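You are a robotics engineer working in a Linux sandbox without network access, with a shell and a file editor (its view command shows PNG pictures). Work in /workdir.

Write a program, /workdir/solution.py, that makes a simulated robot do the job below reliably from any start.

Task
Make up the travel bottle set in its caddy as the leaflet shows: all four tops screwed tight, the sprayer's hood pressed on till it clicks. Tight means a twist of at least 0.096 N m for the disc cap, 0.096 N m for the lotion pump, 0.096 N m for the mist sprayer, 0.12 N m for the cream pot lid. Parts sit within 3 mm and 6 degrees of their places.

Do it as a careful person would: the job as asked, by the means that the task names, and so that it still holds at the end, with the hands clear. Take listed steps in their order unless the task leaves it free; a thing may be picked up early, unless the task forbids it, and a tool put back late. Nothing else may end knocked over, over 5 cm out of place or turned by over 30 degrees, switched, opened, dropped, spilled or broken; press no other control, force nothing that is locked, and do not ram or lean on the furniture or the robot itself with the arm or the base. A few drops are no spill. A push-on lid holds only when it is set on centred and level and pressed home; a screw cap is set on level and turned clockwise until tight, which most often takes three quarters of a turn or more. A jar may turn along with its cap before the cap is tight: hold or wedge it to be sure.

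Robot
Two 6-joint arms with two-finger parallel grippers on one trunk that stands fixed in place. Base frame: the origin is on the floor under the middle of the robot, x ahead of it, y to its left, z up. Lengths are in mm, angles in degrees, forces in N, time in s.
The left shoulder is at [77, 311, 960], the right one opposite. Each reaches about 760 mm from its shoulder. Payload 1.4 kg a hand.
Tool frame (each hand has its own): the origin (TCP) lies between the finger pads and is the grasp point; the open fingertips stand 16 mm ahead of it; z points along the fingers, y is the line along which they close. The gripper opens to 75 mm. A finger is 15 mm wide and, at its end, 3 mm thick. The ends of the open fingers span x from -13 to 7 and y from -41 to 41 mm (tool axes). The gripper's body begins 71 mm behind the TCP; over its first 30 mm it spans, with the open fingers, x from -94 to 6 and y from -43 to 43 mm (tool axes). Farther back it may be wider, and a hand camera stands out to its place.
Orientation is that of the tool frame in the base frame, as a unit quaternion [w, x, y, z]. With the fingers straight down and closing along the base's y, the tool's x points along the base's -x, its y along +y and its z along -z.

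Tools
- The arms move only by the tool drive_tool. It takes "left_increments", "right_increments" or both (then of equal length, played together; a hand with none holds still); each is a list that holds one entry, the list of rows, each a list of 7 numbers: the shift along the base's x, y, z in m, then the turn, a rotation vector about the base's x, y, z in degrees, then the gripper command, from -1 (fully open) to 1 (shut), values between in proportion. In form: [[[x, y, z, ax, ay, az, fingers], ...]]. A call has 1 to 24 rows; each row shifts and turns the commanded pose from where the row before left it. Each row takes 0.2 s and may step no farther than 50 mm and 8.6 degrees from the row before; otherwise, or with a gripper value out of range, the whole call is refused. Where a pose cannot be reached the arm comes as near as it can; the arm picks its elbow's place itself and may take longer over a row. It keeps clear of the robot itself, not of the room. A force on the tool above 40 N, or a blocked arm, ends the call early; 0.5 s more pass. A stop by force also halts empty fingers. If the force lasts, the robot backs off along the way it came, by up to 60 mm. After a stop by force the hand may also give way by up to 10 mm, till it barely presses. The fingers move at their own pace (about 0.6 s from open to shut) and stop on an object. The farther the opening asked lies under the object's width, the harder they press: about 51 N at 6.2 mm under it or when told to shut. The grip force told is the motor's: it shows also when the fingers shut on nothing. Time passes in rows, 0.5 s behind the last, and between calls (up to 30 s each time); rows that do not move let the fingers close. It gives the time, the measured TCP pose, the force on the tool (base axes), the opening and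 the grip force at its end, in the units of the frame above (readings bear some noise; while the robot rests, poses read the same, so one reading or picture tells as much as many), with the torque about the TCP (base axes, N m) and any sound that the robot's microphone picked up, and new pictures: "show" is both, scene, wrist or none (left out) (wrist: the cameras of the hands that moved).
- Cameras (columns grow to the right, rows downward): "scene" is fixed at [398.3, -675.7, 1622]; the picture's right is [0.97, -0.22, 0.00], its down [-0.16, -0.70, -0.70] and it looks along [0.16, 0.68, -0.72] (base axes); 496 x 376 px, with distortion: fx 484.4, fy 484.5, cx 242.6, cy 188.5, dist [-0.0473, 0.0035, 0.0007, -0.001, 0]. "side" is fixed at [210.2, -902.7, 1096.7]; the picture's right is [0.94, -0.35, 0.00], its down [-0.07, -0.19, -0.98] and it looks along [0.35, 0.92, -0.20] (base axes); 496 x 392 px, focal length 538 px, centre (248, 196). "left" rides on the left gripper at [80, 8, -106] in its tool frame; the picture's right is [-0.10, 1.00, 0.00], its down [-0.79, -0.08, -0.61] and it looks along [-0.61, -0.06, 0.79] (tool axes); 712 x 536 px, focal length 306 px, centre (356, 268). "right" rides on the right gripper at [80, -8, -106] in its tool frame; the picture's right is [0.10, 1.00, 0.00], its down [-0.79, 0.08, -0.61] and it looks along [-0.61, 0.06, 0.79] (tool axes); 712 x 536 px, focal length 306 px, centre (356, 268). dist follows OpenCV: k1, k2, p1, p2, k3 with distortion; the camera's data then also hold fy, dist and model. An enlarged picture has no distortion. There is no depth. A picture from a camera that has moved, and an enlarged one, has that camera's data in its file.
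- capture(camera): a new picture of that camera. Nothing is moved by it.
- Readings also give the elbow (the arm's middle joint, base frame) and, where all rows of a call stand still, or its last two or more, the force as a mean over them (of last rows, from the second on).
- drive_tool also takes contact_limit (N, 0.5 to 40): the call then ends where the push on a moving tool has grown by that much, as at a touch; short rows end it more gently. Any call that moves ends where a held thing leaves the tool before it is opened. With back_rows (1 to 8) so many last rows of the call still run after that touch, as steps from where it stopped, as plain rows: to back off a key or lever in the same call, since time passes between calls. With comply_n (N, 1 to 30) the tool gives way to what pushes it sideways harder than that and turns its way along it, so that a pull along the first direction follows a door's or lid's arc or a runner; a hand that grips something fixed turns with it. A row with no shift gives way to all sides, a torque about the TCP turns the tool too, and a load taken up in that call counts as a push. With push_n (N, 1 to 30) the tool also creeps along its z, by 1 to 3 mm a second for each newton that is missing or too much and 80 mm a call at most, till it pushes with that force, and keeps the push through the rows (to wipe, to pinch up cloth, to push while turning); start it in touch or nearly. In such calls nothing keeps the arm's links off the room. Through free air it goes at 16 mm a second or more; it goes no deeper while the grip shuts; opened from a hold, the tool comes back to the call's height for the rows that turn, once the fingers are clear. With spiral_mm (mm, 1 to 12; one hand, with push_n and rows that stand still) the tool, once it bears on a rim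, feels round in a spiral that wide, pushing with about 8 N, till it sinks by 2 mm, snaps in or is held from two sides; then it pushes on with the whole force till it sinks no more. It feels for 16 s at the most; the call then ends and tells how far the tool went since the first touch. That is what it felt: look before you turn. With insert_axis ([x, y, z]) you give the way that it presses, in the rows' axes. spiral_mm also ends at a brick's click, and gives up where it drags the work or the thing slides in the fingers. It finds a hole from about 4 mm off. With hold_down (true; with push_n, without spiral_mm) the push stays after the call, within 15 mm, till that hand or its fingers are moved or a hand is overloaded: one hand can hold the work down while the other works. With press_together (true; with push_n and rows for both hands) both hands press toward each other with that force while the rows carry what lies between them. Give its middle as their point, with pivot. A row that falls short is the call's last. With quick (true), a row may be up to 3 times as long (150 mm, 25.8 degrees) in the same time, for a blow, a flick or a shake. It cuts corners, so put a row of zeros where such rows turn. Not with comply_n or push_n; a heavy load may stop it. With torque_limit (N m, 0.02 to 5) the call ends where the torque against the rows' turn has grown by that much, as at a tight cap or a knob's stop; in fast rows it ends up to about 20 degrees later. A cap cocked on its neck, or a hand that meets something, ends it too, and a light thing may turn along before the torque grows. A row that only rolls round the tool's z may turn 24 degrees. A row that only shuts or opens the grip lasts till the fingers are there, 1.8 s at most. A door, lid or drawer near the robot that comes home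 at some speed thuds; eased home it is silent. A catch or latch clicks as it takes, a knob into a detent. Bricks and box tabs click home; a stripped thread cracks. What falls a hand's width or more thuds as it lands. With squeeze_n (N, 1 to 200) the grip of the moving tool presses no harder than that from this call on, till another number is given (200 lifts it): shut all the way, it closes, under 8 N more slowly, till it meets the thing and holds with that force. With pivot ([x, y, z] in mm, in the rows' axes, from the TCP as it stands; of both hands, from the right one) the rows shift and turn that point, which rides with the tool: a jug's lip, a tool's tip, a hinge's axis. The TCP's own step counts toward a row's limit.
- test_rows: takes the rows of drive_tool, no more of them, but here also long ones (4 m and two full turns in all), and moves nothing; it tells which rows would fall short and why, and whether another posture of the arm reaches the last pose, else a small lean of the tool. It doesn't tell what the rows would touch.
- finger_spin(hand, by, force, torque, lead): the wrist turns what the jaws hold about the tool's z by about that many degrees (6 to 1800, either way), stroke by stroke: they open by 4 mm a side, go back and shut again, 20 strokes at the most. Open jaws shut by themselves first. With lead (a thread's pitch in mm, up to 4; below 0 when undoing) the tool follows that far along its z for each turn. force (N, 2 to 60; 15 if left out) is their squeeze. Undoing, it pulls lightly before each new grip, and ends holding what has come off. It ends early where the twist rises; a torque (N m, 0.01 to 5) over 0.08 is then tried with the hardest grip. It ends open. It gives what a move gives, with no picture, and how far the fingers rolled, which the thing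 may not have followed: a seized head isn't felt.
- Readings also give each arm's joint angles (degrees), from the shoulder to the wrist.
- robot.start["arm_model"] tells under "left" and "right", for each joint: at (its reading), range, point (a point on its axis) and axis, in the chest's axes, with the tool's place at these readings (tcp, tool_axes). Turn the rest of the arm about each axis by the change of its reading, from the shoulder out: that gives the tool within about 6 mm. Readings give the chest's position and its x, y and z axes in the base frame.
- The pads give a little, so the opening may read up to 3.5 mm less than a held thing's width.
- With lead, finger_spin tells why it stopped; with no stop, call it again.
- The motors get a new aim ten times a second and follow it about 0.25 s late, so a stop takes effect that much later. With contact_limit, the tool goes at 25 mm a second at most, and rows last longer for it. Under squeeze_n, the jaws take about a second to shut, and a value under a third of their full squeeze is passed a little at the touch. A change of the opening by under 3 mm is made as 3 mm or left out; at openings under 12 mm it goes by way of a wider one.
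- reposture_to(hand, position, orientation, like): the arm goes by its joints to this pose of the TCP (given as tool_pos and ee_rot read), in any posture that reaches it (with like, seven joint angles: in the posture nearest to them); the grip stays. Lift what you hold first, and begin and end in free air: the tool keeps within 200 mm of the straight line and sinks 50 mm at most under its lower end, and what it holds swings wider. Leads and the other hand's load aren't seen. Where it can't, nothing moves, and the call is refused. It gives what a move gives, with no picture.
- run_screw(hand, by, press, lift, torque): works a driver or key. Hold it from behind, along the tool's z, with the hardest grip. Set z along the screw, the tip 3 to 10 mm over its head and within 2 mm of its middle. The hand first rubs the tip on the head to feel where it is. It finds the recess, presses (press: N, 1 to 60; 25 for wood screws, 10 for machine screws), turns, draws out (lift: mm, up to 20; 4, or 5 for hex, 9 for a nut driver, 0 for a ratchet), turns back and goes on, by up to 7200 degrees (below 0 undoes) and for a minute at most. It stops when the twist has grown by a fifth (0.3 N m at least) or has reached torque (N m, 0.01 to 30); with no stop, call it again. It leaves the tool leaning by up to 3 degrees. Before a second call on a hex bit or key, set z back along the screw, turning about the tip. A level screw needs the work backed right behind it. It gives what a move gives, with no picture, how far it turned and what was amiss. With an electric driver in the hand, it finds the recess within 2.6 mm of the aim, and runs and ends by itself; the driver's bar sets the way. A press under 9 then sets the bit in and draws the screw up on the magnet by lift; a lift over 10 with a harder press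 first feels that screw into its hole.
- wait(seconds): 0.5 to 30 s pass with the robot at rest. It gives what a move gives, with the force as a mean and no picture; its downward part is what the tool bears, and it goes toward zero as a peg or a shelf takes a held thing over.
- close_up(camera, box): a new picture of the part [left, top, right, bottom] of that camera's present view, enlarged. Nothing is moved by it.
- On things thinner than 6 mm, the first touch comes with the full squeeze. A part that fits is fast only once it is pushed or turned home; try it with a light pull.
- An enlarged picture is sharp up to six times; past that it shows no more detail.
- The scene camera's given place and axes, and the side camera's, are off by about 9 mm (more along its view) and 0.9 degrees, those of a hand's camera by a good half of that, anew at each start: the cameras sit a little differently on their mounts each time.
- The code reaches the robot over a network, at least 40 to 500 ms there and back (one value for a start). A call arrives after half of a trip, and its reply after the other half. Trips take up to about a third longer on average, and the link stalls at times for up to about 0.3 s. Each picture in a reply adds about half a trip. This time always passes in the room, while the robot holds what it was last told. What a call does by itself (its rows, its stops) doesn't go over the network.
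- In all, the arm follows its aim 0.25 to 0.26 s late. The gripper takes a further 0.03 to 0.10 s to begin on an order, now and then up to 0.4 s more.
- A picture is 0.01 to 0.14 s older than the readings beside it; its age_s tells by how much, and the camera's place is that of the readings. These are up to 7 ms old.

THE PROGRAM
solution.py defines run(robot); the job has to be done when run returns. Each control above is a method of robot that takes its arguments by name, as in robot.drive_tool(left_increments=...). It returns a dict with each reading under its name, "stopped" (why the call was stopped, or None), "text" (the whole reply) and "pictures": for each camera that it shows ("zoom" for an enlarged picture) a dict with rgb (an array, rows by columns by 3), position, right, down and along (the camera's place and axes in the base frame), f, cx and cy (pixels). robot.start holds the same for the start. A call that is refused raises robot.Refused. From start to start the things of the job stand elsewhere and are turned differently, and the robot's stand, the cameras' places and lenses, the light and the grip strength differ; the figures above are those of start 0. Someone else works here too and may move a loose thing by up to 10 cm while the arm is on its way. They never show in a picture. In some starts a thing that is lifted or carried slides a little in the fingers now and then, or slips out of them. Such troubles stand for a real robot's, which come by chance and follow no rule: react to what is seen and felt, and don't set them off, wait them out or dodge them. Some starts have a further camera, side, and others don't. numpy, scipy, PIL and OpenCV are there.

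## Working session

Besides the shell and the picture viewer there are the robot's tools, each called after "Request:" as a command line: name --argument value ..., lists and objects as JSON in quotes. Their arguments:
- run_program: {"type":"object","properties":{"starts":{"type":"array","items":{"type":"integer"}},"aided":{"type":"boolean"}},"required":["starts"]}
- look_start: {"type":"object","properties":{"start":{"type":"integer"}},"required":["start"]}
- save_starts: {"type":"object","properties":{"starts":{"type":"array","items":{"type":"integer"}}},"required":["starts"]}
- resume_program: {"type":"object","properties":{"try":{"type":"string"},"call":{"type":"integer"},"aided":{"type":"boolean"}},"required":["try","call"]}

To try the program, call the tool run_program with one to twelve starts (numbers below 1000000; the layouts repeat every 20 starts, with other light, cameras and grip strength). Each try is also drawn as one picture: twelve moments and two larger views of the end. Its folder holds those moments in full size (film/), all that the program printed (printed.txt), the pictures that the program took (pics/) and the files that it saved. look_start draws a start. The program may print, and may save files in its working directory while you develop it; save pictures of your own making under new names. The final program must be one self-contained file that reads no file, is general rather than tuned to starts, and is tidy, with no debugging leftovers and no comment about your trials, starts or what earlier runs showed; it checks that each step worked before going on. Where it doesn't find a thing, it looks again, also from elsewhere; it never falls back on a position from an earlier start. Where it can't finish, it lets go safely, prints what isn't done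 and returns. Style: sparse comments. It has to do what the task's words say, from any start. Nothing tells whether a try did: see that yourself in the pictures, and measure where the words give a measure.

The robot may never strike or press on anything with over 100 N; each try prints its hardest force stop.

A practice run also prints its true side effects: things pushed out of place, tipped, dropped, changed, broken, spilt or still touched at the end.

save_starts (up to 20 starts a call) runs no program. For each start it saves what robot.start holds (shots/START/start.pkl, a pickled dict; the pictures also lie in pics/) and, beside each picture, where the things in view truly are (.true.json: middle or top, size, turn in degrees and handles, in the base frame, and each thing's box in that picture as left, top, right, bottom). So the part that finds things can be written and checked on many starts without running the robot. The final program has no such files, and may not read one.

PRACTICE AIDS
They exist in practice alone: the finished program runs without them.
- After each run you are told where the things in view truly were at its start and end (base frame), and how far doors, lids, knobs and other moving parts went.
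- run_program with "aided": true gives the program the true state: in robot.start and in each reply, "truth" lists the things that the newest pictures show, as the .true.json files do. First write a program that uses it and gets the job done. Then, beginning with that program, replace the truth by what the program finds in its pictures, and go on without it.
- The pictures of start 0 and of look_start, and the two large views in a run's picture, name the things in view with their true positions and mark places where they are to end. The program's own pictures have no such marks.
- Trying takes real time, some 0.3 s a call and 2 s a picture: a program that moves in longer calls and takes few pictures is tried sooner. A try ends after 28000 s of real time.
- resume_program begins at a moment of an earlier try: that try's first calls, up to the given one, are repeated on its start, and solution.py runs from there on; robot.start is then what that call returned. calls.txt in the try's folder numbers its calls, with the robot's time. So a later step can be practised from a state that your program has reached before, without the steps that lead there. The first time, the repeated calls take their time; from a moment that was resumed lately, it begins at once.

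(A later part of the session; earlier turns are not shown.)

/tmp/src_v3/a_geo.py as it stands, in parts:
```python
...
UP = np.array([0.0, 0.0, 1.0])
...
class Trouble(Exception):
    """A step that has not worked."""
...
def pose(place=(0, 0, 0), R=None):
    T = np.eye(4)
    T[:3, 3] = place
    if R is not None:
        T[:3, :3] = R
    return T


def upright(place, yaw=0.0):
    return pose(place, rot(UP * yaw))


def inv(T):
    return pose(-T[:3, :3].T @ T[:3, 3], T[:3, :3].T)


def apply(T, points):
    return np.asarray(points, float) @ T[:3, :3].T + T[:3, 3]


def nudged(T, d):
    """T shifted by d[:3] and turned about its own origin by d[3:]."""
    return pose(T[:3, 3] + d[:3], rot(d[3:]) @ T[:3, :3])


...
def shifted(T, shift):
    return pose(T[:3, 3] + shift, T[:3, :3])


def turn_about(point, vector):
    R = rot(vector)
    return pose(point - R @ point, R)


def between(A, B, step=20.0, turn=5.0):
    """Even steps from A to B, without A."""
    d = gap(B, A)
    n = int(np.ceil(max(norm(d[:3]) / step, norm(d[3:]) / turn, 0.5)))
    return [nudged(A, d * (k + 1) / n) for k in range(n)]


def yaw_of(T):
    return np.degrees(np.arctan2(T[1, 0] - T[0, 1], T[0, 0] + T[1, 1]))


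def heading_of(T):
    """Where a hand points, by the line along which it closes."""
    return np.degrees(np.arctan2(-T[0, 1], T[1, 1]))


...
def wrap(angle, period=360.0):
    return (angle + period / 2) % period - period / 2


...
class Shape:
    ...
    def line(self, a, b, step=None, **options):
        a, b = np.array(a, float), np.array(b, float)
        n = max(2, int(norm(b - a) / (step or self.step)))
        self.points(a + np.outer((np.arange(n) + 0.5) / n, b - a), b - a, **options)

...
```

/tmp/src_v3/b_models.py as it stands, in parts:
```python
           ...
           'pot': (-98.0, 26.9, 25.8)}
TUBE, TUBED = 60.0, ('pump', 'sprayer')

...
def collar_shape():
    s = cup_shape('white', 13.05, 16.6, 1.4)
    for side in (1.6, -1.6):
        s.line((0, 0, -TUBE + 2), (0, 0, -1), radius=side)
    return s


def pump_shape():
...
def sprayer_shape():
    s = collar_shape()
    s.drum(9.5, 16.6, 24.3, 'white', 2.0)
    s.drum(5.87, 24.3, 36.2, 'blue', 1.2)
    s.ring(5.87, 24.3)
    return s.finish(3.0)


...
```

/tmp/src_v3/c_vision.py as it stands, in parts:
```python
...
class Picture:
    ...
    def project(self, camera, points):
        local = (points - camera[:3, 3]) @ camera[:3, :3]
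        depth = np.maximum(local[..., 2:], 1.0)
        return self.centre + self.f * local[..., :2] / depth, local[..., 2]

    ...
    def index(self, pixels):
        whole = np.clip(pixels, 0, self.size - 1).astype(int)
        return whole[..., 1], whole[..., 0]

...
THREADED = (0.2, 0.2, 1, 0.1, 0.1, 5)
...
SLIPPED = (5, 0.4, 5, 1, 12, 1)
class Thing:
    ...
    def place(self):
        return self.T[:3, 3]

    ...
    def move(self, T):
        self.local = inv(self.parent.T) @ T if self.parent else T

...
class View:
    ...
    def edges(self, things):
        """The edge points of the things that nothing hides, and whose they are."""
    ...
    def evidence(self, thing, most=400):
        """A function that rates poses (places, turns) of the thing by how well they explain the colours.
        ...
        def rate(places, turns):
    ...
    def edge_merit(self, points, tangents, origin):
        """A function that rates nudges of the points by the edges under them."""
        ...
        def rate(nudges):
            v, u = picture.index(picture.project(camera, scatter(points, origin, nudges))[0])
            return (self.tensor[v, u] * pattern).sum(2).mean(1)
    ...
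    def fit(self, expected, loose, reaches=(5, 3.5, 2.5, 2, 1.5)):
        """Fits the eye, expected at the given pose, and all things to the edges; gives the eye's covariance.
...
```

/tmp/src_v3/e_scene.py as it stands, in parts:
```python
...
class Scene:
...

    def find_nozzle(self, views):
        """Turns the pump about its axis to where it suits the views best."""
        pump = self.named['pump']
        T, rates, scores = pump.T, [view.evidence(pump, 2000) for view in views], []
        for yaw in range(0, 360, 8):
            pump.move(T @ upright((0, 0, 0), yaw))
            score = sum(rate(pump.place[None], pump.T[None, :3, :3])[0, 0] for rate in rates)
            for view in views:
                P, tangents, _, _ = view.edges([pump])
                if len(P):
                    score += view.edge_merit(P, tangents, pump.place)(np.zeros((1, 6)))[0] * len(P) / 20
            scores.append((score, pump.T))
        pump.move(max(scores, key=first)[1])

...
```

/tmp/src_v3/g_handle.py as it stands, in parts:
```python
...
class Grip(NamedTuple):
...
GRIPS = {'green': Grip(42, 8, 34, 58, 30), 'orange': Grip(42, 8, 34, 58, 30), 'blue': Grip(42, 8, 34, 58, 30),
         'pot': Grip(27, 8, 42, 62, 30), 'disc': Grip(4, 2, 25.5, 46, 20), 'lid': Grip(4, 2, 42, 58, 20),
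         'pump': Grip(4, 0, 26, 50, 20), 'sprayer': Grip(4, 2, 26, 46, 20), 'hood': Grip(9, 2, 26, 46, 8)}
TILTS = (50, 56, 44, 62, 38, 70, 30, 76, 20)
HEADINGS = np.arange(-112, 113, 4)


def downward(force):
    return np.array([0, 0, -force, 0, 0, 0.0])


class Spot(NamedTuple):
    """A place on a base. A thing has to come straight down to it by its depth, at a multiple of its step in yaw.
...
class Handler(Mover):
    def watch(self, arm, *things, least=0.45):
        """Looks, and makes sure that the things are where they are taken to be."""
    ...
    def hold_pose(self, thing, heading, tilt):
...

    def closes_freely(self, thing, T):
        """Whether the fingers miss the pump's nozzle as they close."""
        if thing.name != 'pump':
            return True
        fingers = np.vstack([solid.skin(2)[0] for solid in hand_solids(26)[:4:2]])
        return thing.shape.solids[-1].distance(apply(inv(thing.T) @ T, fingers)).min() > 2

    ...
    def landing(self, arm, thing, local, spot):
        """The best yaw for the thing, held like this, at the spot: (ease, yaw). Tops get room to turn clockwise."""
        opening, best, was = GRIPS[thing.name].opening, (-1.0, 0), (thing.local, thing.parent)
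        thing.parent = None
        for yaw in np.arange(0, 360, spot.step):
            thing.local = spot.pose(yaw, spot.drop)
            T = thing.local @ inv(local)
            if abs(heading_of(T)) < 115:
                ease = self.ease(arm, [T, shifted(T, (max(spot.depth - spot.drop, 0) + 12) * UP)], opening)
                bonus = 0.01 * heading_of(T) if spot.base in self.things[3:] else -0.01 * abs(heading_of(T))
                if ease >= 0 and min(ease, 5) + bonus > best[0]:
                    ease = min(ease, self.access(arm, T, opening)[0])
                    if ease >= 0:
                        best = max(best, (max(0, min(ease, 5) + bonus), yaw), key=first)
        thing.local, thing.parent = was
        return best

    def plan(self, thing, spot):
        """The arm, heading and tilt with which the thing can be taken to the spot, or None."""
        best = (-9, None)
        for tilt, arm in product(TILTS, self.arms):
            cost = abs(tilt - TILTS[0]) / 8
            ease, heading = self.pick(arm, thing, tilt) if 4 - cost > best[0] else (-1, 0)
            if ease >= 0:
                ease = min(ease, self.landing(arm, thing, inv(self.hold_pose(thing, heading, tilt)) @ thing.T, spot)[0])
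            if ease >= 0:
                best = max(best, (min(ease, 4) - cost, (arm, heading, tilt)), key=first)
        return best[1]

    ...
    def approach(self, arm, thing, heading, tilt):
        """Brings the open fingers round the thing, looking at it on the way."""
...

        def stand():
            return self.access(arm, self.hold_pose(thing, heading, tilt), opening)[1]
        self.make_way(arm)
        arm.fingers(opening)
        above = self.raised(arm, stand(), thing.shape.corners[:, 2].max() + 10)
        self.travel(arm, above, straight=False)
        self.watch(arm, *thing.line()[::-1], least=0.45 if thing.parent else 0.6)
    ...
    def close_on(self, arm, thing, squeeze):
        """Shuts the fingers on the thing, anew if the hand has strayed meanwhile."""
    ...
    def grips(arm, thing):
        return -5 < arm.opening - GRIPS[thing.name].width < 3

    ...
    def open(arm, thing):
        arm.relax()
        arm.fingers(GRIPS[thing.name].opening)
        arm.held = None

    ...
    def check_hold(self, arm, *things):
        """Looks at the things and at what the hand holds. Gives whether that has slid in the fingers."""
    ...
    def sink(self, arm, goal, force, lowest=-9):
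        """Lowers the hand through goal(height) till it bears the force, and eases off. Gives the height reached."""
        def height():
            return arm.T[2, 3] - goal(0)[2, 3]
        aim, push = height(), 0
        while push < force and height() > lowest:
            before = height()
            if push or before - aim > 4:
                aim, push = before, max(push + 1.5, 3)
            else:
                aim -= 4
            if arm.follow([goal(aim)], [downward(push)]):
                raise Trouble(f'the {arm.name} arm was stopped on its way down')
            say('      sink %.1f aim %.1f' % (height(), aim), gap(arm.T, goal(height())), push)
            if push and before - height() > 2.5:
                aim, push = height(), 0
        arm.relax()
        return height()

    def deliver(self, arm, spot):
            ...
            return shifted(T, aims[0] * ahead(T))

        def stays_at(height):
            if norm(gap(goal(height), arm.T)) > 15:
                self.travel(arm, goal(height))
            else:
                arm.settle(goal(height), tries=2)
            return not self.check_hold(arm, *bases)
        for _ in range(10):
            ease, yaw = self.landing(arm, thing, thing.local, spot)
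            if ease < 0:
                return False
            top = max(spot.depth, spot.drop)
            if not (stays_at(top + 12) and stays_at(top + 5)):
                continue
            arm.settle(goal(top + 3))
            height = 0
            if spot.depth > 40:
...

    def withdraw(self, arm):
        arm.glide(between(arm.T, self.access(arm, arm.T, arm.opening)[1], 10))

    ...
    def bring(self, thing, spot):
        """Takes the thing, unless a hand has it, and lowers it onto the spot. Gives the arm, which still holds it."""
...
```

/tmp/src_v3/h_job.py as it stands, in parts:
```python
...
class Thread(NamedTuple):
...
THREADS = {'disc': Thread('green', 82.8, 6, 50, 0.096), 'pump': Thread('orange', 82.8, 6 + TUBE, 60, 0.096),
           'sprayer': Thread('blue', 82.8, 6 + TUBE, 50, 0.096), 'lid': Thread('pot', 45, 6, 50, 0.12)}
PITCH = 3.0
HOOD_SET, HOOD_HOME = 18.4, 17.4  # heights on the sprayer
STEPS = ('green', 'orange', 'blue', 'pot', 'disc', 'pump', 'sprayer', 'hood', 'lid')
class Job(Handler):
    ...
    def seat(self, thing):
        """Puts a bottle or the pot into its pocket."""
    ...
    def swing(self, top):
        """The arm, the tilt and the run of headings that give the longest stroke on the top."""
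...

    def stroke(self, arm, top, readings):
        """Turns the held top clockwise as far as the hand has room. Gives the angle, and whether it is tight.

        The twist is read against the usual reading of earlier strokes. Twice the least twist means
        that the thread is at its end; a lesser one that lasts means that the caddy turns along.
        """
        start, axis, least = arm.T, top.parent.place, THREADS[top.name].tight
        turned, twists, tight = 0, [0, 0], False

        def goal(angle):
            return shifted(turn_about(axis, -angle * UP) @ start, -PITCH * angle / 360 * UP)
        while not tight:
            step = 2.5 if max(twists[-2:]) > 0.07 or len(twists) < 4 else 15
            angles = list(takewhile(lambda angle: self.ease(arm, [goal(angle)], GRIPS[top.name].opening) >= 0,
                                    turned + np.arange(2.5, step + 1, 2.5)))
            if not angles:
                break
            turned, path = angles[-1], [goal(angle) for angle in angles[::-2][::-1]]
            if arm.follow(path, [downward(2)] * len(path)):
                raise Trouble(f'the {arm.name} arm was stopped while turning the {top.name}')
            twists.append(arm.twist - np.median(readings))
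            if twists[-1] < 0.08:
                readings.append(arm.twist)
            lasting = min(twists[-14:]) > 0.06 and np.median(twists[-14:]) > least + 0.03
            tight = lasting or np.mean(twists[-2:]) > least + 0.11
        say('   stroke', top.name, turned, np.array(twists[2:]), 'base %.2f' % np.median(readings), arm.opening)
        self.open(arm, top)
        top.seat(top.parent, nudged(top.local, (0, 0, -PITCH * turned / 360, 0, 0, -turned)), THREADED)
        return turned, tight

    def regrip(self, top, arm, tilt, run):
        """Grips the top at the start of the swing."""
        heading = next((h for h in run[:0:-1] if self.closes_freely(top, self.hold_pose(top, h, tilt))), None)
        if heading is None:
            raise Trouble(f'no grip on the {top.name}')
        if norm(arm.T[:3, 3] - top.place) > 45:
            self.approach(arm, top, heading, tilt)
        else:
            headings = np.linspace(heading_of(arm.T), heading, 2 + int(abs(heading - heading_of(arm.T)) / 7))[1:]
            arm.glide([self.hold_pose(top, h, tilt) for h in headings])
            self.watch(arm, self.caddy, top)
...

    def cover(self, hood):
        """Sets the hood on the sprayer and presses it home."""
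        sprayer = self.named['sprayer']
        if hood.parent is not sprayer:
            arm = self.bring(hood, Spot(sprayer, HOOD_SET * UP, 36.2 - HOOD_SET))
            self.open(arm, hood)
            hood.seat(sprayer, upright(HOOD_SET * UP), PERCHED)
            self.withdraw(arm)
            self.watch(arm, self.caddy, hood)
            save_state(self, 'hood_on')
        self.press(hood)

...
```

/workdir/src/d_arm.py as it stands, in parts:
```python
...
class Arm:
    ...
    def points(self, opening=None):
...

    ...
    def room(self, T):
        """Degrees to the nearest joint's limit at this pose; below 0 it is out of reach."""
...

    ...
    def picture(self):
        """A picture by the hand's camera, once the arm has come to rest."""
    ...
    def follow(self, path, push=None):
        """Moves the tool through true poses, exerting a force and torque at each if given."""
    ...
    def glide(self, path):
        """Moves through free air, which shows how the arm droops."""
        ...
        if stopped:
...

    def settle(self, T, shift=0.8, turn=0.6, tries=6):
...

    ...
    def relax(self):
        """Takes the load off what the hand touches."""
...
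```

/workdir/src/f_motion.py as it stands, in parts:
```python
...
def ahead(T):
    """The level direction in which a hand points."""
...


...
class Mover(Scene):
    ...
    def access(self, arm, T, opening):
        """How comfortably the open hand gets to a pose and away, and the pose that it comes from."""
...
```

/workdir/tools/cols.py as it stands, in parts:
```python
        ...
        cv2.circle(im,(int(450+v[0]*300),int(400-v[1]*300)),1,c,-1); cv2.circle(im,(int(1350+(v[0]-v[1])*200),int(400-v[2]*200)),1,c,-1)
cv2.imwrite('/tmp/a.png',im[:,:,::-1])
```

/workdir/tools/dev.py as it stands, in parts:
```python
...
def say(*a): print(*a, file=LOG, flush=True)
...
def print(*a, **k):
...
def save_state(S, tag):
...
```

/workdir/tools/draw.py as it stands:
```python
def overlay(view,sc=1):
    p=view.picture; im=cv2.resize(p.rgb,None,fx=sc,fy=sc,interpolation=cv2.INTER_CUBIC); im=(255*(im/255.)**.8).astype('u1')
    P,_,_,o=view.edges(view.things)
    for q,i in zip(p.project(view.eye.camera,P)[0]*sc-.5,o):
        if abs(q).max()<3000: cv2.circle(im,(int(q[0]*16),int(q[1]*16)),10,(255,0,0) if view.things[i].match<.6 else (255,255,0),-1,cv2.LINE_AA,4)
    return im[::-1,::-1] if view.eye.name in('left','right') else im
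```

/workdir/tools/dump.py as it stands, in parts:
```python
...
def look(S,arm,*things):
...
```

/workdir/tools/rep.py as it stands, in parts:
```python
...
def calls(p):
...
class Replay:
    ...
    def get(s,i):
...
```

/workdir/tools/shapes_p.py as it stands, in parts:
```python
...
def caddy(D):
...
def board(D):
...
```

```bash
cd /workdir && cp -r src /tmp/src_v4 && python - <<'E'
import re
def sub(f,a,b,n=1):
    s=open(f).read(); assert s.count(a)>=1,(f,a); assert n!=1 or s.count(a)==1,(f,a,s.count(a)); open(f,'w').write(s.replace(a,b))
g='src/g_handle.py'
sub(g,"'pump': Grip(4, 0, 26, 50, 20)","'pump': Grip(4, 0, 26, 58, 20)")
sub(g,"HEADINGS = np.arange(-112, 113, 4)\n","HEADINGS = np.arange(-112, 113, 4)\nFLEX = 0.55  # mm by which the readings sink for each N that the hand bears\n")
sub(g,"fingers)).min() > 2","fingers)).min() > 4")
sub(g,"best = max(best, (max(0, min(ease, 5) + bonus), yaw), key=first)","best = max(best, (max(0, min(ease, 8) + bonus), yaw), key=first)")
sub(g,"if ease >= 0 and min(ease, 5) + bonus > best[0]:","if ease >= 0 and min(ease, 8) + bonus > best[0]:")
sub(g,"if 4 - cost > best[0] else (-1, 0)","if 8 - cost > best[0] else (-1, 0)")
sub(g,"(min(ease, 4) - cost, (arm, heading, tilt))","(min(ease, 8) - cost, (arm, heading, tilt))")
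sub(g,"""        def stand():
            return self.access(arm, self.hold_pose(thing, heading, tilt), opening)[1]
""","""        def stand():
            ease, T = self.access(arm, self.hold_pose(thing, heading, tilt), opening)
            if ease < -3:
                raise Trouble(f'no room to grip the {thing.name}')
            return T
""")
sub(g,"return -5 < arm.opening - GRIPS[thing.name].width < 3","return -4 < arm.opening - GRIPS[thing.name].width < 0.7")
sub(g,"""                aim, push = before, max(push + 1.5, 3)
""","""                aim, push = before, max(push + 1.5, 2)
""")
sub(g,"""        arm.relax()
        return height()
""","""        reached = height() + FLEX * push
        arm.relax()
        return reached
""")
s=open(g).read()
a=s.index("        for _ in range(10):\n            ease, yaw = self.landing"); b=s.index("    def withdraw")
s=s[:a]+'''
        def lower():
            """Gives the height at which the thing has stuck, or about 0."""
            if thing.name in TUBED:
                arm.follow(between(arm.T, goal(spot.depth - 18), 4))
                if arm.T[2, 3] > goal(spot.depth - 9)[2, 3]:
                    return spot.depth
                arm.glide(between(arm.T, goal(max(spot.drop, 22)), 6))
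                if not spot.drop and self.check_hold(arm, *bases):
                    return 22
                arm.settle(goal(max(spot.drop, 18)))
            if not spot.drop:
                return self.sink(arm, goal, 4)
            arm.settle(goal(spot.drop))
            return 0
        for _ in range(10):
            ease, yaw = self.landing(arm, thing, thing.local, spot)
            if ease < 0:
                return False
            top = max(spot.depth, spot.drop)
            if stays_at(top + 12) and stays_at(top + 5):
                arm.settle(goal(top + 3))
                height = lower()
                say('   landed', thing.name, '%.1f' % height, aims[0])
                if not self.grips(arm, thing):
                    raise Trouble(f'the {thing.name} has slipped out of the fingers')
                if height < 2.8:
                    return True
                arm.glide(between(arm.T, shifted(arm.T, (spot.depth + 10 - height) * UP), 8))
                aims.append(aims.pop(0))
        raise Trouble(f'the {thing.name} does not go down into its place')

'''+s[b:]
open(g,'w').write(s)

h='src/h_job.py'
sub(h,"Thread('pot', 45, 6, 50, 0.12)","Thread('pot', 46.8, 4.5, 50, 0.12)")
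s=open(h).read()
a=s.index("    def stroke("); b=s.index("    def cover(")
s=s[:a]+'''    def stroke(self, arm, top, readings):
        """Turns the held top clockwise as far as the hand has room. Gives the angle, and whether it is tight.

        The twist is read against the usual reading of earlier strokes. It climbs steeply at the
        thread's end, and stays level above the least twist where the caddy turns along.
        """
        start, axis, least = arm.T, top.parent.place, THREADS[top.name].tight
        turned, twists, tight = 0, [0, 0], False

        def goal(angle):
            return shifted(turn_about(axis, -angle * UP) @ start, -PITCH * angle / 360 * UP)
        while not tight:
            steps = [1.5] if max(twists[-2:]) > 0.06 else [3] if len(twists) < 4 else [3, 6, 9, 12]
            angles = list(takewhile(lambda angle: self.ease(arm, [goal(angle)], GRIPS[top.name].opening) >= 0,
                                    np.add(turned, steps)))
            if not angles:
                break
            turned, path = angles[-1], [goal(angle) for angle in angles[::-2][::-1]]
            if arm.follow(path, [downward(2)] * len(path)):
                raise Trouble(f'the {arm.name} arm was stopped while turning the {top.name}')
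            twists.append(arm.twist - np.median(readings))
            if twists[-1] < 0.06:
                readings.append(arm.twist)
            lasting = min(twists[-16:]) > 0.06 and np.median(twists[-16:]) > least + 0.02
            tight = lasting or twists[-2] > least + 0.02 and twists[-1] > least + 0.09
        say('   stroke', top.name, turned, np.array(twists[2:]), 'base %.2f' % np.median(readings), arm.opening)
        self.open(arm, top)
        top.seat(top.parent, nudged(top.local, (0, 0, -PITCH * turned / 360, 0, 0, -turned)), THREADED)
        return turned, tight

    @staticmethod
    def circle(arm, top, goal):
        """Swings the open fingers round the top to the goal."""
        angle = heading_of(arm.T) - heading_of(goal)
        arm.glide([turn_about(top.place, a * UP) @ goal for a in np.linspace(angle, 0, 2 + int(abs(angle) / 5))[1:]])

    def gauge(self, arm, top):
        """Looks how the top stands on its thread. Gives its height."""
        view = self.watch(arm, self.caddy, top)
        top.rest = upright(top.local[2, 3] * UP, yaw_of(top.local))
        say('   height %.1f' % top.local[2, 3], 'yaw %.0f' % yaw_of(top.local), 'caddy', self.caddy.place, '%.1f' % yaw_of(self.caddy.T))
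        return top.local[2, 3]

    def regrip(self, top, arm, tilt, run):
        """Grips the top at the start of the swing."""
        for _ in range(3):
            heading = next((h for h in run[:0:-1] if self.closes_freely(top, self.hold_pose(top, h, tilt))), None)
            if heading is None:
                break
            self.circle(arm, top, self.hold_pose(top, heading, tilt))
            self.gauge(arm, top)
            if self.closes_freely(top, self.hold_pose(top, heading, tilt), 2):
                arm.settle(self.hold_pose(top, heading, tilt))
                return self.close_on(arm, top, 40)
        raise Trouble(f'no grip on the {top.name}')

    def set_on(self, top):
        """Sets a top on its flask and gives it the first stroke."""
        thread = THREADS[top.name]
        flask = self.named[thread.flask]
        arm = self.bring(top, Spot(flask, thread.start * UP, thread.depth))
        save_state(self, top.name + '_on')
        top.seat(flask, upright(thread.start * UP, yaw_of(inv(flask.T) @ top.T)), THREADED)
        arm.held, start = None, arm.T
        self.stroke(arm, top, [0.04] * 3)
        self.circle(arm, top, start)
        self.withdraw(arm)
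        self.watch(arm, *top.line()[::-1])

    def screw(self, top):
        """Screws a top on, till it is tight and has sunk by the thread's length."""
        thread, readings, total, stops = THREADS[top.name], [0.04] * 3, 0, 0
        if top.parent is not self.named[thread.flask]:
            self.set_on(top)
        arm, tilt, run = self.swing(top)
        say('SWING', arm.name, tilt, run[0], run[-1])
        self.approach(arm, top, run[len(run) // 2], tilt)
        while stops < 3 and total < 1100:
            self.regrip(top, arm, tilt, run)
            turned, tight = self.stroke(arm, top, readings)
            total, stops = total + max(turned, 20), (stops + 1) * tight
            self.circle(arm, top, self.hold_pose(top, run[len(run) // 2], tilt)) if tight else None
            if tight and self.gauge(arm, top) < thread.start - THREAD_LENGTH + 0.6:
                break
        self.withdraw(arm)
        self.watch(arm, *top.line()[::-1])
        say('TIGHT', top.name, stops, total, 'height %.1f' % top.local[2, 3], 'caddy', self.caddy.place, yaw_of(self.caddy.T))
        if not stops or top.local[2, 3] > thread.start - 1.5:
            raise Trouble(f'the {top.name} does not screw down')

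'''+s[b:]
s=s.replace("PITCH = 3.0\n","PITCH, THREAD_LENGTH = 3.0, 6.0\n")
open(h,'w').write(s)
sub(g,"def closes_freely(self, thing, T):","def closes_freely(self, thing, T, margin=4):")
sub(g,"fingers)).min() > 4","fingers)).min() > margin")
E
cat /tmp/dump.log
```

```text
021_start8 ended 861 863 AssertionError((861, 'capture', 'drive_tool'))
021_start6 ended 675 677 AssertionError((675, 'capture', 'drive_tool'))
021_start2 ended 399 402 Trouble('no clear way for the left arm')
```

```bash
cd /workdir && cat > tools/lk.py <<'E'
"""iterate over the dumped looks of a run with the current src"""
from rep import *
import rep
rep.say=lambda *a:None; rep.save_state=lambda *a:None
TRUE=dict(green='green refill bottle',orange='orange refill bottle',blue='blue refill bottle',pot='pink cream pot',disc='disc cap',pump='lotion pump',sprayer='mist sprayer',hood='sprayer hood',lid='cream pot lid',caddy='bottle caddy')
def looks(run,want=lambda d:True):
    R=Replay('/workdir/runs/'+run); S=Job(R); nodes={**S.named,'left':S.left,'right':S.right,None:None}
    for d in calls(R.run+'/looks.pkl'):
        if d['n']+1>=len(R.C) or R.C[d['n']+1][0]!='capture' or not want(d): continue
        def reset(d=d):
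            e=pickle.loads(pickle.dumps(d))
            for k,(l,p,sl,r,dp) in e['things'].items(): t=S.named[k]; t.local,t.parent,t.slack,t.rest,t.depth=l,nodes[p],sl,r,dp
            for a in S.arms: vars(a).update(e['arms'][a.name]); a.held=nodes[a.held]
            S.done=e['done']; S.holes={S.named[k]:Spot(S.block,o,TUBE) for k,o in e['holes'].items()}; R.n=e['n']
        reset()
        tr=R.C[d['n']+1][2].get('truth') or []; tr=tr['things'] if isinstance(tr,dict) else tr
        truth={k:t for k,v in TRUE.items() for t in tr if t['name']==v}
        yield S,nodes[d['arm']],[S.named[k] for k in d['named']],truth,d,reset
def world(S,t): return pose((575,25,748))@inv(S.board.T)@t.T
E
cat > /tmp/t1.py <<'E'
import sys; sys.path.insert(0,'/workdir/tools')
from lk import *
for run in sys.argv[1:]:
  for S,arm,named,truth,d,reset in looks(run,lambda d:d['things']['pump'][1]=='orange' and 'pump' not in d['done']):
    p=S.named['pump']; y0=yaw_of(world(S,p))
    v=S.look(arm,*named); y1=yaw_of(world(S,p)); m1=p.match; s1=p.support
    t0=time.time(); S.find_nozzle([v]); y2=yaw_of(world(S,p)); t1=time.time()-t0
    ty=truth.get('pump',{}).get('yaw')
    if ty is None: continue
    print(run,d['n']+1,'head %4.0f'%heading_of(arm.T),'rel %4.0f'%wrap(ty+90-heading_of(arm.T)),'prior %4.0f fit %4.0f (%.2f/%d) nozzle %4.0f'%(wrap(y0-ty-90),wrap(y1-ty-90),m1,s1,wrap(y2-ty-90)),'%.1fs'%t1,flush=True)
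E
python /tmp/t1.py 021_start6 021_start8 021_start2; cat /tmp/dump.log
```

```text
021_start6 455 head  -82 rel   11 prior   -2 fit   -4 (0.76/153) nozzle   -4 0.3s
021_start6 461 head   44 rel -115 prior   -4 fit   -3 (0.90/180) nozzle   -3 0.4s
021_start6 465 head   44 rel -115 prior   -3 fit   -3 (0.74/190) nozzle   -3 0.4s
021_start6 488 head   44 rel  126 prior   -4 fit   -1 (0.79/189) nozzle   -1 0.5s
021_start6 505 head   44 rel   47 prior  -45 fit  -45 (0.82/188) nozzle   -5 0.5s
021_start6 523 head   44 rel  -81 prior  -37 fit  -38 (0.76/185) nozzle    2 0.4s
021_start6 551 head   44 rel  -90 prior  -44 fit  -41 (0.77/188) nozzle   15 0.3s
021_start6 574 head   32 rel  150 prior  -34 fit  -33 (0.85/189) nozzle   -1 0.4s
021_start6 592 head   44 rel   29 prior  -37 fit  -37 (0.86/192) nozzle   -5 0.5s
021_start6 608 head   36 rel   12 prior  -37 fit  -40 (0.86/189) nozzle   -0 0.4s
021_start6 617 head   32 rel   14 prior  -43 fit  -49 (0.85/182) nozzle   -1 0.4s
021_start8 392 head  -42 rel   16 prior   -1 fit   -2 (0.82/190) nozzle   -2 0.5s
021_start8 395 head    0 rel  -26 prior   -2 fit    1 (0.88/183) nozzle -135 0.5s
021_start8 397 head    0 rel  -26 prior    1 fit    0 (0.80/186) nozzle    0 0.4s
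021_start8 410 head   48 rel -148 prior   -1 fit   -1 (0.76/186) nozzle   -1 0.5s
021_start8 427 head   20 rel  116 prior   -2 fit    1 (0.81/190) nozzle    1 0.5s
021_start8 443 head   48 rel   -7 prior    1 fit    0 (0.84/189) nozzle    0 0.4s
021_start8 460 head   48 rel -130 prior    1 fit   -2 (0.80/190) nozzle   -2 0.5s
021_start8 484 head   48 rel  142 prior   -4 fit    1 (0.74/183) nozzle    1 0.5s
021_start8 499 head   48 rel   21 prior   -3 fit   -1 (0.72/185) nozzle   -1 0.5s
021_start8 515 head   48 rel    9 prior   -2 fit   -1 (0.78/189) nozzle   -1 0.4s
021_start8 526 head   44 rel   13 prior   -6 fit   -2 (0.89/184) nozzle  -10 0.4s
021_start2 397 head  -80 rel    9 prior   -1 fit  -20 (0.79/151) nozzle   -4 0.2s
021_start8 ended 861 863 AssertionError((861, 'capture', 'drive_tool'))
021_start6 ended 675 677 AssertionError((675, 'capture', 'drive_tool'))
021_start2 ended 399 402 Trouble('no clear way for the left arm')
```

```bash
cd /workdir && cat > /tmp/t2.py <<'E'
import sys; sys.path.insert(0,'/workdir/tools')
from lk import *
ims=[]
for run,ns in (('021_start8',(395,526)),('021_start6',(551,)),('021_start2',(397,))):
  for S,arm,named,truth,d,reset in looks(run,lambda d:d['n']+1 in ns):
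    p=S.named['pump']; v=S.look(arm,*named); ty=truth['pump']['yaw']
    p.move(p.T@upright((0,0,0),-wrap(yaw_of(world(S,p))-ty-90)))
    T=p.T; rate=v.evidence(p,2000); out=[]
    px=v.picture.project(arm.camera,apply(T,(0,0,25)))[0].astype(int)
    ims.append(cv2.resize(np.clip((v.picture.rgb[max(px[1]-80,0):px[1]+80,px[0]-80:px[0]+80]/255.)**.7*255,0,255).astype('u1'),(400,400)))
    for yaw in range(-180,180,15):
        p.move(T@upright((0,0,0),yaw)); P,tg,_,_=v.edges([p])
        out.append((yaw,rate(p.place[None],p.T[None,:3,:3])[0,0]*100,v.edge_merit(P,tg,p.place)(np.zeros((1,6)))[0]*len(P)/20*100,len(P)))
    print(run,d['n']+1); print(np.array(out).T.round().astype(int))
cv2.imwrite('/tmp/a.png',np.hstack(ims)[:,:,::-1])
E
python /tmp/t2.py
```

```text
021_start8 395
[[-180 -165 -150 -135 -120 -105  -90  -75  -60  -45  -30  -15    0   15   30   45   60   75   90  105  120  135  150  165]
 [  30   34   34   33   26   22   19   18   17   17   23   24   30   32   28   24   19   16   15   15   13   14   15   26]
 [ 476  475  471  482  461  470  474  478  470  469  473  483  483  478  478  456  452  455  449  464  455  474  470  475]
 [ 177  175  174  177  183  186  188  186  183  186  186  187  183  188  187  183  184  185  186  183  185  187  185  183]]
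021_start8 526
[[-180 -165 -150 -135 -120 -105  -90  -75  -60  -45  -30  -15    0   15   30   45   60   75   90  105  120  135  150  165]
 [  40   31   26   22   22   22   20   23   25   28   35   33   34   27   21   20   20   17   21   21   25   33   37   38]
 [ 508  513  514  514  499  504  501  494  501  496  519  516  521  506  502  504  490  497  512  509  507  511  515  510]
 [ 175  181  185  188  185  185  186  184  185  183  186  187  182  184  184  186  186  185  188  187  184  179  176  175]]
021_start6 551
[[-180 -165 -150 -135 -120 -105  -90  -75  -60  -45  -30  -15    0   15   30   45   60   75   90  105  120  135  150  165]
 [ -44  -43  -43  -38  -32  -31  -31  -33  -37  -36  -36  -36  -36  -31  -29  -33  -30  -29  -27  -28  -33  -39  -41  -43]
 [ 409  422  419  419  427  425  421  429  422  414  427  429  443  449  441  425  405  401  402  393  403  401  405  403]
 [ 187  189  190  187  184  179  178  180  184  187  188  184  180  182  183  183  186  188  189  187  187  183  184  185]]
021_start2 397
[[-180 -165 -150 -135 -120 -105  -90  -75  -60  -45  -30  -15    0   15   30   45   60   75   90  105  120  135  150  165]
 [  24   17   12    9    6    4    3    5    7   12   15   19   18    9    6    2    5    4    4    4   10   19   24   25]
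 [ 326  315  325  327  328  322  319  318  309  311  309  317  356  311  315  314  321  326  321  332  327  321  322  321]
 [ 140  144  151  151  151  149  146  150  148  147  148  149  150  147  150  150  149  149  150  152  149  146  142  138]]
```

View /tmp/a.png

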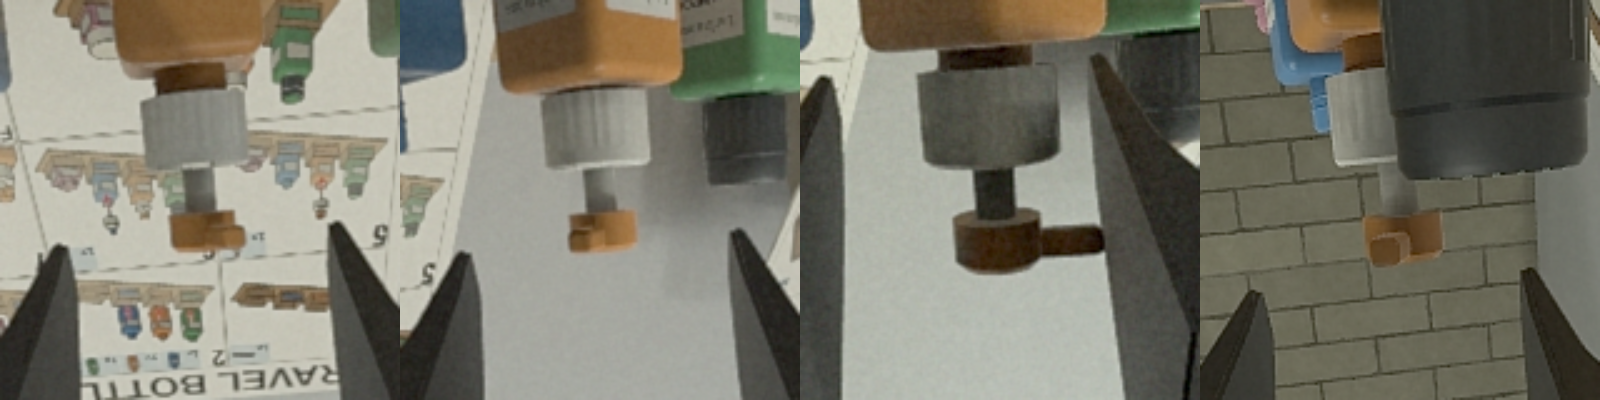

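```bash
cd /workdir && python - <<'E'
def sub(f,a,b):
    s=open(f).read(); assert s.count(a)==1,(f,a,s.count(a)); open(f,'w').write(s.replace(a,b))
e='src/e_scene.py'
sub(e,"def find_nozzle(self, views):","def find_nozzle(self, views, reach=180):")
sub(e,"for yaw in range(0, 360, 8):","for yaw in range(-reach, reach, 6):")
sub(e,"[0, 0] for rate in rates)\n            for view in views:","[0, 0] for rate in rates) - abs(yaw) / reach / 10\n            for view in views:")
h='src/h_job.py'
sub(h,"        view = self.watch(arm, self.caddy, top)\n","        view = self.watch(arm, self.caddy, top)\n        if top.name == 'pump':\n            self.find_nozzle([view], 54)\n")
E
cat > /tmp/t3.py <<'E'
import sys; sys.path.insert(0,'/workdir/tools')
from lk import *
ims=[]
for run in sys.argv[1:]:
  for S,arm,named,truth,d,reset in looks(run,lambda d:any(d['things'][k][1] in('left','right') for k in('pump','sprayer'))):
    p=arm.held
    if not p or p.name not in truth: continue
    v=S.look(arm,*named)
    if len(ims)<12 and d['n']%2:
        px=v.picture.project(arm.camera,apply(p.T,(0,0,-25)))[0].astype(int)
        im=overlay(v); k=im.shape[0]/536
        raw=np.pad(v.picture.rgb,((200,200),(200,200),(0,0)))[px[1]+80:px[1]+320,px[0]+140:px[0]+260].copy()
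        raw=cv2.resize(raw,None,fx=2,fy=2,interpolation=cv2.INTER_CUBIC)
        for z in (-55,-60):
            q=(v.picture.project(arm.camera,apply(p.T,(0,0,z)))[0]-px+(60,120))*2
            cv2.line(raw,(int(q[0])+10,int(q[1])),(int(q[0])+25,int(q[1])),(255,0,0),1)
        ims.append(raw[::-1,::-1])
ims+= [ims[0]*0]*(12-len(ims))
cv2.imwrite('/tmp/a.png',np.vstack([np.hstack(ims[:6]),np.hstack(ims[6:])])[:,:,::-1])
E
python /tmp/t3.py 021_start6 021_start8 021_start2; cat /tmp/dump.log
```

```text
021_start8 ended 861 863 AssertionError((861, 'capture', 'drive_tool'))
021_start6 ended 675 677 AssertionError((675, 'capture', 'drive_tool'))
021_start2 ended 399 402 Trouble('no clear way for the left arm')
021_start1 ended 213 216 Trouble('no clear way for the left arm')
```

View /tmp/a.png

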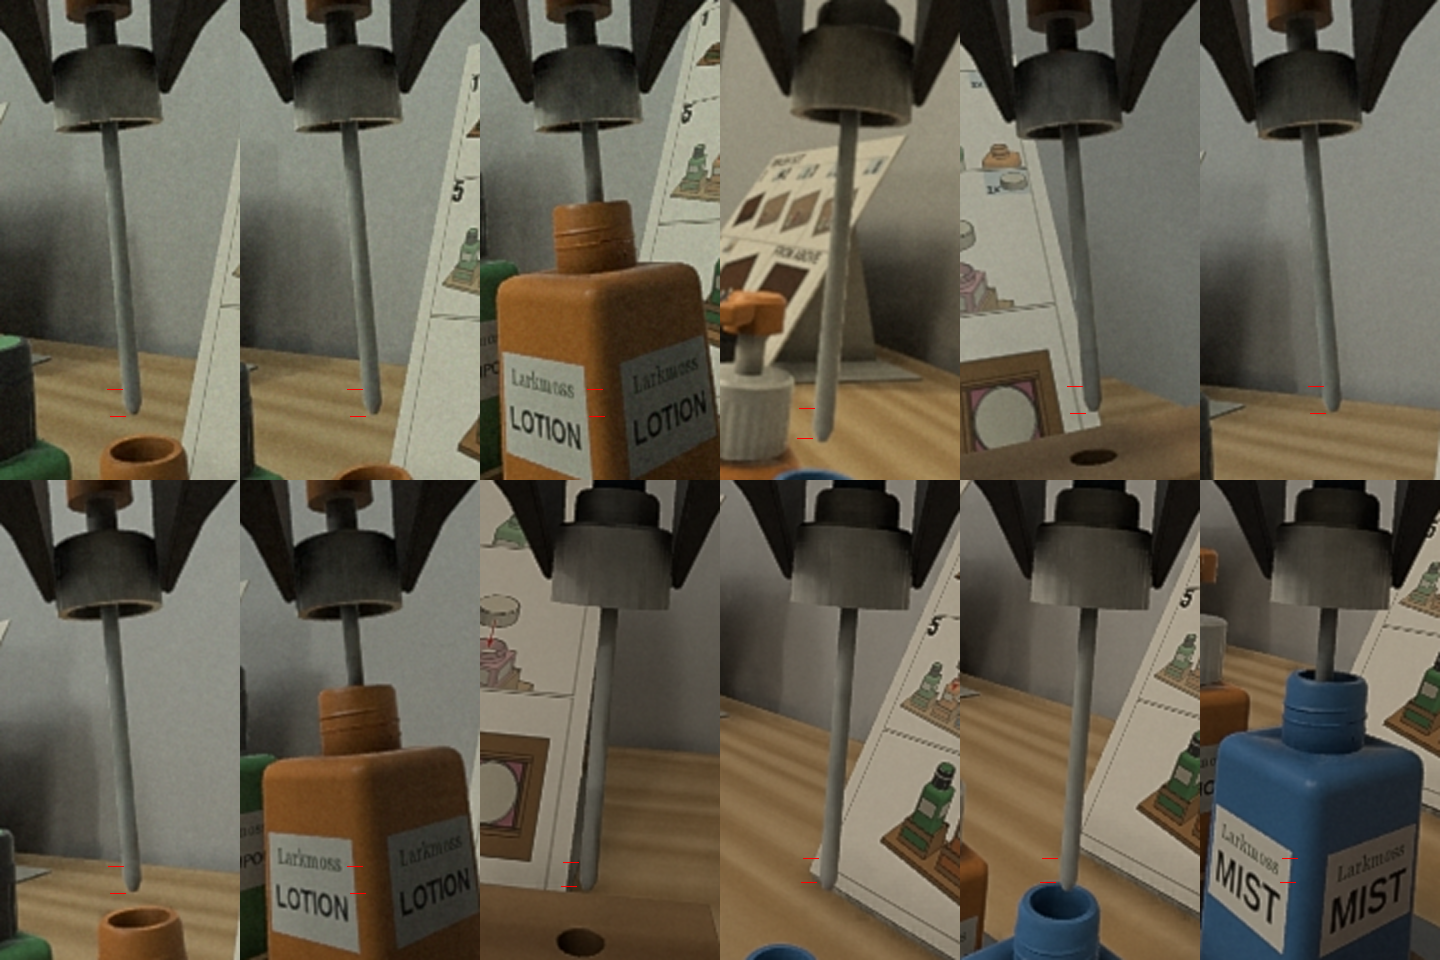

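```bash
cd /workdir && python - <<'E'
def sub(f,a,b):
    s=open(f).read(); assert s.count(a)==1,(f,a,s.count(a)); open(f,'w').write(s.replace(a,b))
sub('src/b_models.py',"""        s.line((0, 0, -TUBE + 2), (0, 0, -1), radius=side)
""","""        s.line((0, 0, -TUBE + 3), (0, 0, -1), radius=side)
        s.points(*s.circle(0, 1.2 - TUBE)[:2], 0.75 * side, -UP, 0.6, TIPW)
""")
sub('src/b_models.py',"TUBE, TUBED =","TIPW = 2\nTUBE, TUBED =")
E
cat > /tmp/t3.py <<'E'
import sys; sys.path.insert(0,'/workdir/tools')
from lk import *
import rep
shapes={}
for w in (0,1,3):
    rep.TIPW=w; shapes[w]=dict(pump=rep.pump_shape(),sprayer=rep.sprayer_shape())
for run in sys.argv[1:]:
  for S,arm,named,truth,d,reset in looks(run,lambda d:any(d['things'][k][1] in('left','right') for k in('pump','sprayer'))):
    p=arm.held
    if not p or p.name not in truth: continue
    out=''
    def show():
        B=world(S,p); f=ahead(pose((575,25,748))@inv(S.board.T)@arm.T)
        return ' lean %4.1f d %4.1f %4.1f m %.2f'%(np.degrees(B[:3,2]@f),(apply(B,(0,0,-12))-truth[p.name]['centre'])@f if p.name=='sprayer' else 0,apply(B,(0,0,-60))[2]-truth[p.name]['foot_top_z'][0],p.match)
    for w in shapes:
        reset(); p.shape=shapes[w][p.name]
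        v=S.look(arm,*named)
        if w==0: out+=show()+' ||'
        p.slack=SLIPPED; v.fit(arm.T,()); out+=show()+' |'
    print(run[4:],d['n']+1,p.name[:4],'true',truth[p.name]['tilt'],out,flush=True)
E
python /tmp/t3.py 021_start6 021_start8 021_start2 021_start5; cat /tmp/dump.log
```

```text
start6 403 pump true 0  lean -0.3 d  0.0 -0.9 m 0.76 || lean -1.4 d  0.0 -0.7 m 0.85 | lean -1.3 d  0.0 -0.8 m 0.90 | lean -0.7 d  0.0 -1.3 m 0.81 |
start6 405 pump true 1  lean  0.5 d  0.0 -0.3 m 0.79 || lean -0.0 d  0.0 -0.2 m 0.79 | lean  0.1 d  0.0 -0.3 m 0.85 | lean  0.0 d  0.0 -0.3 m 0.86 |
start6 408 pump true 0  lean -0.1 d  0.0 -0.7 m 0.79 || lean -0.8 d  0.0 -0.4 m 0.79 | lean -0.6 d  0.0 -0.5 m 0.85 | lean -0.6 d  0.0 -0.6 m 0.85 |
start6 418 pump true 1  lean  0.2 d  0.0  0.1 m 0.79 || lean -0.3 d  0.0  0.2 m 0.79 | lean -0.2 d  0.0  0.1 m 0.84 | lean -0.2 d  0.0  0.1 m 0.85 |
start6 421 pump true 0  lean  0.0 d  0.0 -0.6 m 0.79 || lean -0.4 d  0.0 -0.2 m 0.80 | lean -0.3 d  0.0 -0.3 m 0.87 | lean -0.3 d  0.0 -0.3 m 0.87 |
start6 430 pump true 0  lean -0.3 d  0.0 -0.9 m 0.91 || lean -1.2 d  0.0 -0.7 m 0.90 | lean -1.2 d  0.0 -0.7 m 0.90 | lean -1.2 d  0.0 -0.7 m 0.90 |
start6 629 spra true 0  lean  0.4 d  1.2  0.5 m 0.74 || lean -1.7 d  2.1  0.3 m 0.68 | lean -1.2 d  1.4  0.2 m 0.77 | lean -1.0 d  1.2  0.1 m 0.76 |
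start6 631 spra true 1  lean -0.6 d  3.4 -0.2 m 0.80 || lean -2.8 d  4.1 -0.4 m 0.75 | lean -2.5 d  3.1 -0.6 m 0.80 | lean -2.5 d  2.7 -0.7 m 0.81 |
start6 634 spra true 0  lean -0.2 d  4.1 -1.1 m 0.81 || lean -2.5 d  4.6 -1.1 m 0.77 | lean -1.9 d  3.2 -1.5 m 0.83 | lean -1.9 d  3.1 -1.5 m 0.81 |
start6 645 spra true 0  lean -0.3 d  2.7 -0.7 m 0.91 || lean -2.5 d  3.2 -0.9 m 0.87 | lean -2.5 d  3.2 -0.9 m 0.87 | lean -2.5 d  3.2 -0.9 m 0.87 |
start8 356 pump true 0  lean  0.4 d  0.0 -0.6 m 0.83 || lean -0.1 d  0.0 -0.2 m 0.82 | lean -0.1 d  0.0 -0.5 m 0.88 | lean -0.0 d  0.0 -0.5 m 0.90 |
start8 358 pump true 0  lean -0.3 d  0.0 -0.1 m 0.81 || lean -0.7 d  0.0  0.4 m 0.82 | lean -0.6 d  0.0  0.1 m 0.86 | lean -0.6 d  0.0  0.0 m 0.85 |
start8 360 pump true 0  lean -0.0 d  0.0 -0.7 m 0.80 || lean -0.4 d  0.0 -0.2 m 0.82 | lean -0.3 d  0.0 -0.5 m 0.86 | lean -0.3 d  0.0 -0.5 m 0.87 |
start8 368 pump true 0  lean -0.1 d  0.0 -0.2 m 0.90 || lean -0.6 d  0.0  0.2 m 0.86 | lean -0.6 d  0.0  0.2 m 0.86 | lean -0.6 d  0.0  0.2 m 0.86 |
start8 540 spra true 0  lean  0.1 d  0.9  0.2 m 0.66 || lean -1.3 d  0.6  0.4 m 0.80 | lean -0.5 d -0.2  0.3 m 0.84 | lean -0.5 d -0.2  0.3 m 0.82 |
start8 542 spra true 1  lean -1.0 d  2.5  0.9 m 0.71 || lean -1.6 d  3.0  1.0 m 0.75 | lean -0.6 d  2.0  0.8 m 0.76 | lean -0.6 d  2.0  0.8 m 0.76 |
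start8 544 spra true 2  lean  0.2 d  2.7 -0.2 m 0.72 || lean -0.5 d  3.0  0.1 m 0.74 | lean  1.5 d  1.2 -0.1 m 0.81 | lean  1.5 d  1.3 -0.1 m 0.73 |
start8 552 spra true 2  lean  0.1 d  0.5  0.6 m 0.80 || lean -1.3 d  1.6  0.8 m 0.87 | lean -1.3 d  1.6  0.8 m 0.87 | lean -1.3 d  1.6  0.8 m 0.87 |
start2 343 pump true 0  lean  0.4 d  0.0 -0.1 m 0.80 || lean -0.7 d  0.0 -0.2 m 0.77 | lean -0.6 d  0.0 -0.1 m 0.80 | lean -0.1 d  0.0  0.0 m 0.87 |
start2 345 pump true 0  lean  0.2 d  0.0  0.1 m 0.83 || lean -0.1 d  0.0  0.3 m 0.82 | lean -0.1 d  0.0  0.3 m 0.87 | lean -0.1 d  0.0  0.2 m 0.87 |
start2 348 pump true 0  lean  0.1 d  0.0 -0.3 m 0.85 || lean -0.2 d  0.0 -0.1 m 0.83 | lean -0.2 d  0.0 -0.2 m 0.88 | lean -0.2 d  0.0 -0.2 m 0.88 |
start2 357 pump true 0  lean  0.1 d  0.0  0.0 m 0.84 || lean -0.4 d  0.0  0.2 m 0.81 | lean -0.4 d  0.0  0.1 m 0.87 | lean -0.5 d  0.0  0.1 m 0.87 |
start2 360 pump true 0  lean -0.1 d  0.0  0.1 m 0.85 || lean -0.9 d  0.0  0.2 m 0.82 | lean -0.8 d  0.0  0.1 m 0.89 | lean -0.7 d  0.0  0.1 m 0.87 |
start2 370 pump true 0  lean -0.3 d  0.0  0.3 m 0.93 || lean -0.9 d  0.0  0.3 m 0.91 | lean -0.9 d  0.0  0.3 m 0.91 | lean -0.9 d  0.0  0.3 m 0.91 |
start5 383 pump true 0  lean  0.1 d  0.0 -0.6 m 0.81 || lean -0.2 d  0.0 -0.3 m 0.80 | lean -0.0 d  0.0 -0.5 m 0.87 | lean  0.1 d  0.0 -0.5 m 0.86 |
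start5 385 pump true 0  lean -0.2 d  0.0  0.0 m 0.80 || lean -0.7 d  0.0  0.6 m 0.84 | lean -0.3 d  0.0  0.2 m 0.89 | lean -0.3 d  0.0  0.2 m 0.86 |
start5 388 pump true 0  lean  0.0 d  0.0  0.1 m 0.79 || lean -1.0 d  0.0  0.6 m 0.79 | lean -0.1 d  0.0  0.3 m 0.85 | lean -0.1 d  0.0  0.3 m 0.85 |
start5 398 pump true 0  lean -0.0 d  0.0 -0.5 m 0.92 || lean -0.9 d  0.0 -0.2 m 0.86 | lean -0.9 d  0.0 -0.2 m 0.86 | lean -0.9 d  0.0 -0.2 m 0.86 |
start5 555 spra true 0  lean  0.2 d -0.2 -0.5 m 0.74 || lean -1.0 d  0.0 -0.3 m 0.74 | lean  0.3 d -0.9 -0.4 m 0.76 | lean -0.3 d -0.5 -0.4 m 0.79 |
start5 557 spra true 1  lean -0.9 d -1.3  0.5 m 0.78 || lean -2.1 d -1.0  0.7 m 0.84 | lean -1.4 d -1.8  0.7 m 0.88 | lean -1.3 d -1.9  0.7 m 0.88 |
start5 559 spra true 1  lean  0.5 d -1.1  0.4 m 0.74 || lean -0.5 d -1.1  0.7 m 0.80 | lean  0.1 d -1.5  0.6 m 0.83 | lean  0.1 d -1.5  0.6 m 0.82 |
start5 569 spra true 0  lean -0.4 d -0.5  0.2 m 0.77 || lean -1.6 d -0.3  0.4 m 0.82 | lean -0.8 d -1.0  0.3 m 0.88 | lean -0.7 d -1.0  0.3 m 0.87 |
start5 572 spra true 1  lean  0.8 d -0.5 -0.1 m 0.78 || lean -0.3 d -0.4  0.1 m 0.84 | lean -0.3 d -0.4  0.1 m 0.84 | lean -0.3 d -0.4  0.1 m 0.84 |
start5 586 spra true 2  lean  0.1 d -1.4 -0.3 m 0.79 || lean -2.1 d -0.3  0.0 m 0.99 | lean -2.1 d -0.3  0.0 m 0.99 | lean -2.1 d -0.3  0.0 m 0.99 |
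start5 589 spra true 0  lean -0.0 d  0.7 -0.3 m 0.81 || lean -0.1 d  0.5 -0.3 m 0.81 | lean  0.5 d  0.1 -0.4 m 0.88 | lean  0.5 d  0.1 -0.4 m 0.87 |
start5 592 spra true 1  lean  0.1 d -0.1  0.2 m 0.82 || lean  0.7 d -1.0  0.2 m 0.80 | lean  1.5 d -1.8  0.2 m 0.83 | lean  1.5 d -1.8  0.2 m 0.83 |
start5 599 spra true 0  lean -0.2 d  1.0 -0.1 m 0.95 || lean -1.2 d  1.6 -0.1 m 0.96 | lean -1.2 d  1.6 -0.1 m 0.96 | lean -1.2 d  1.6 -0.1 m 0.96 |
start5 626 spra true 0  lean  0.4 d -0.5 -0.2 m 0.70 || lean -0.7 d -0.4  0.1 m 0.73 | lean -0.0 d -0.9  0.0 m 0.79 | lean  1.0 d -2.0 -0.1 m 0.86 |
start5 628 spra true 1  lean -0.8 d -0.4  0.3 m 0.80 || lean -1.9 d  0.0  0.6 m 0.82 | lean -1.0 d -0.7  0.4 m 0.86 | lean -1.0 d -0.7  0.4 m 0.85 |
start5 631 spra true 0  lean  0.3 d -0.3 -0.4 m 0.79 || lean -1.0 d  0.3 -0.1 m 0.84 | lean  0.3 d -0.7 -0.2 m 0.87 | lean  0.3 d -0.7 -0.2 m 0.87 |
start5 643 spra true 0  lean -0.2 d -1.0 -0.3 m 0.86 || lean -1.6 d -0.4  0.0 m 0.92 | lean -1.6 d -0.4  0.0 m 0.92 | lean -1.6 d -0.4  0.0 m 0.92 |
021_start8 ended 861 863 AssertionError((861, 'capture', 'drive_tool'))
021_start6 ended 675 677 AssertionError((675, 'capture', 'drive_tool'))
021_start2 ended 399 402 Trouble('no clear way for the left arm')
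021_start1 ended 213 216 Trouble('no clear way for the left arm')
```

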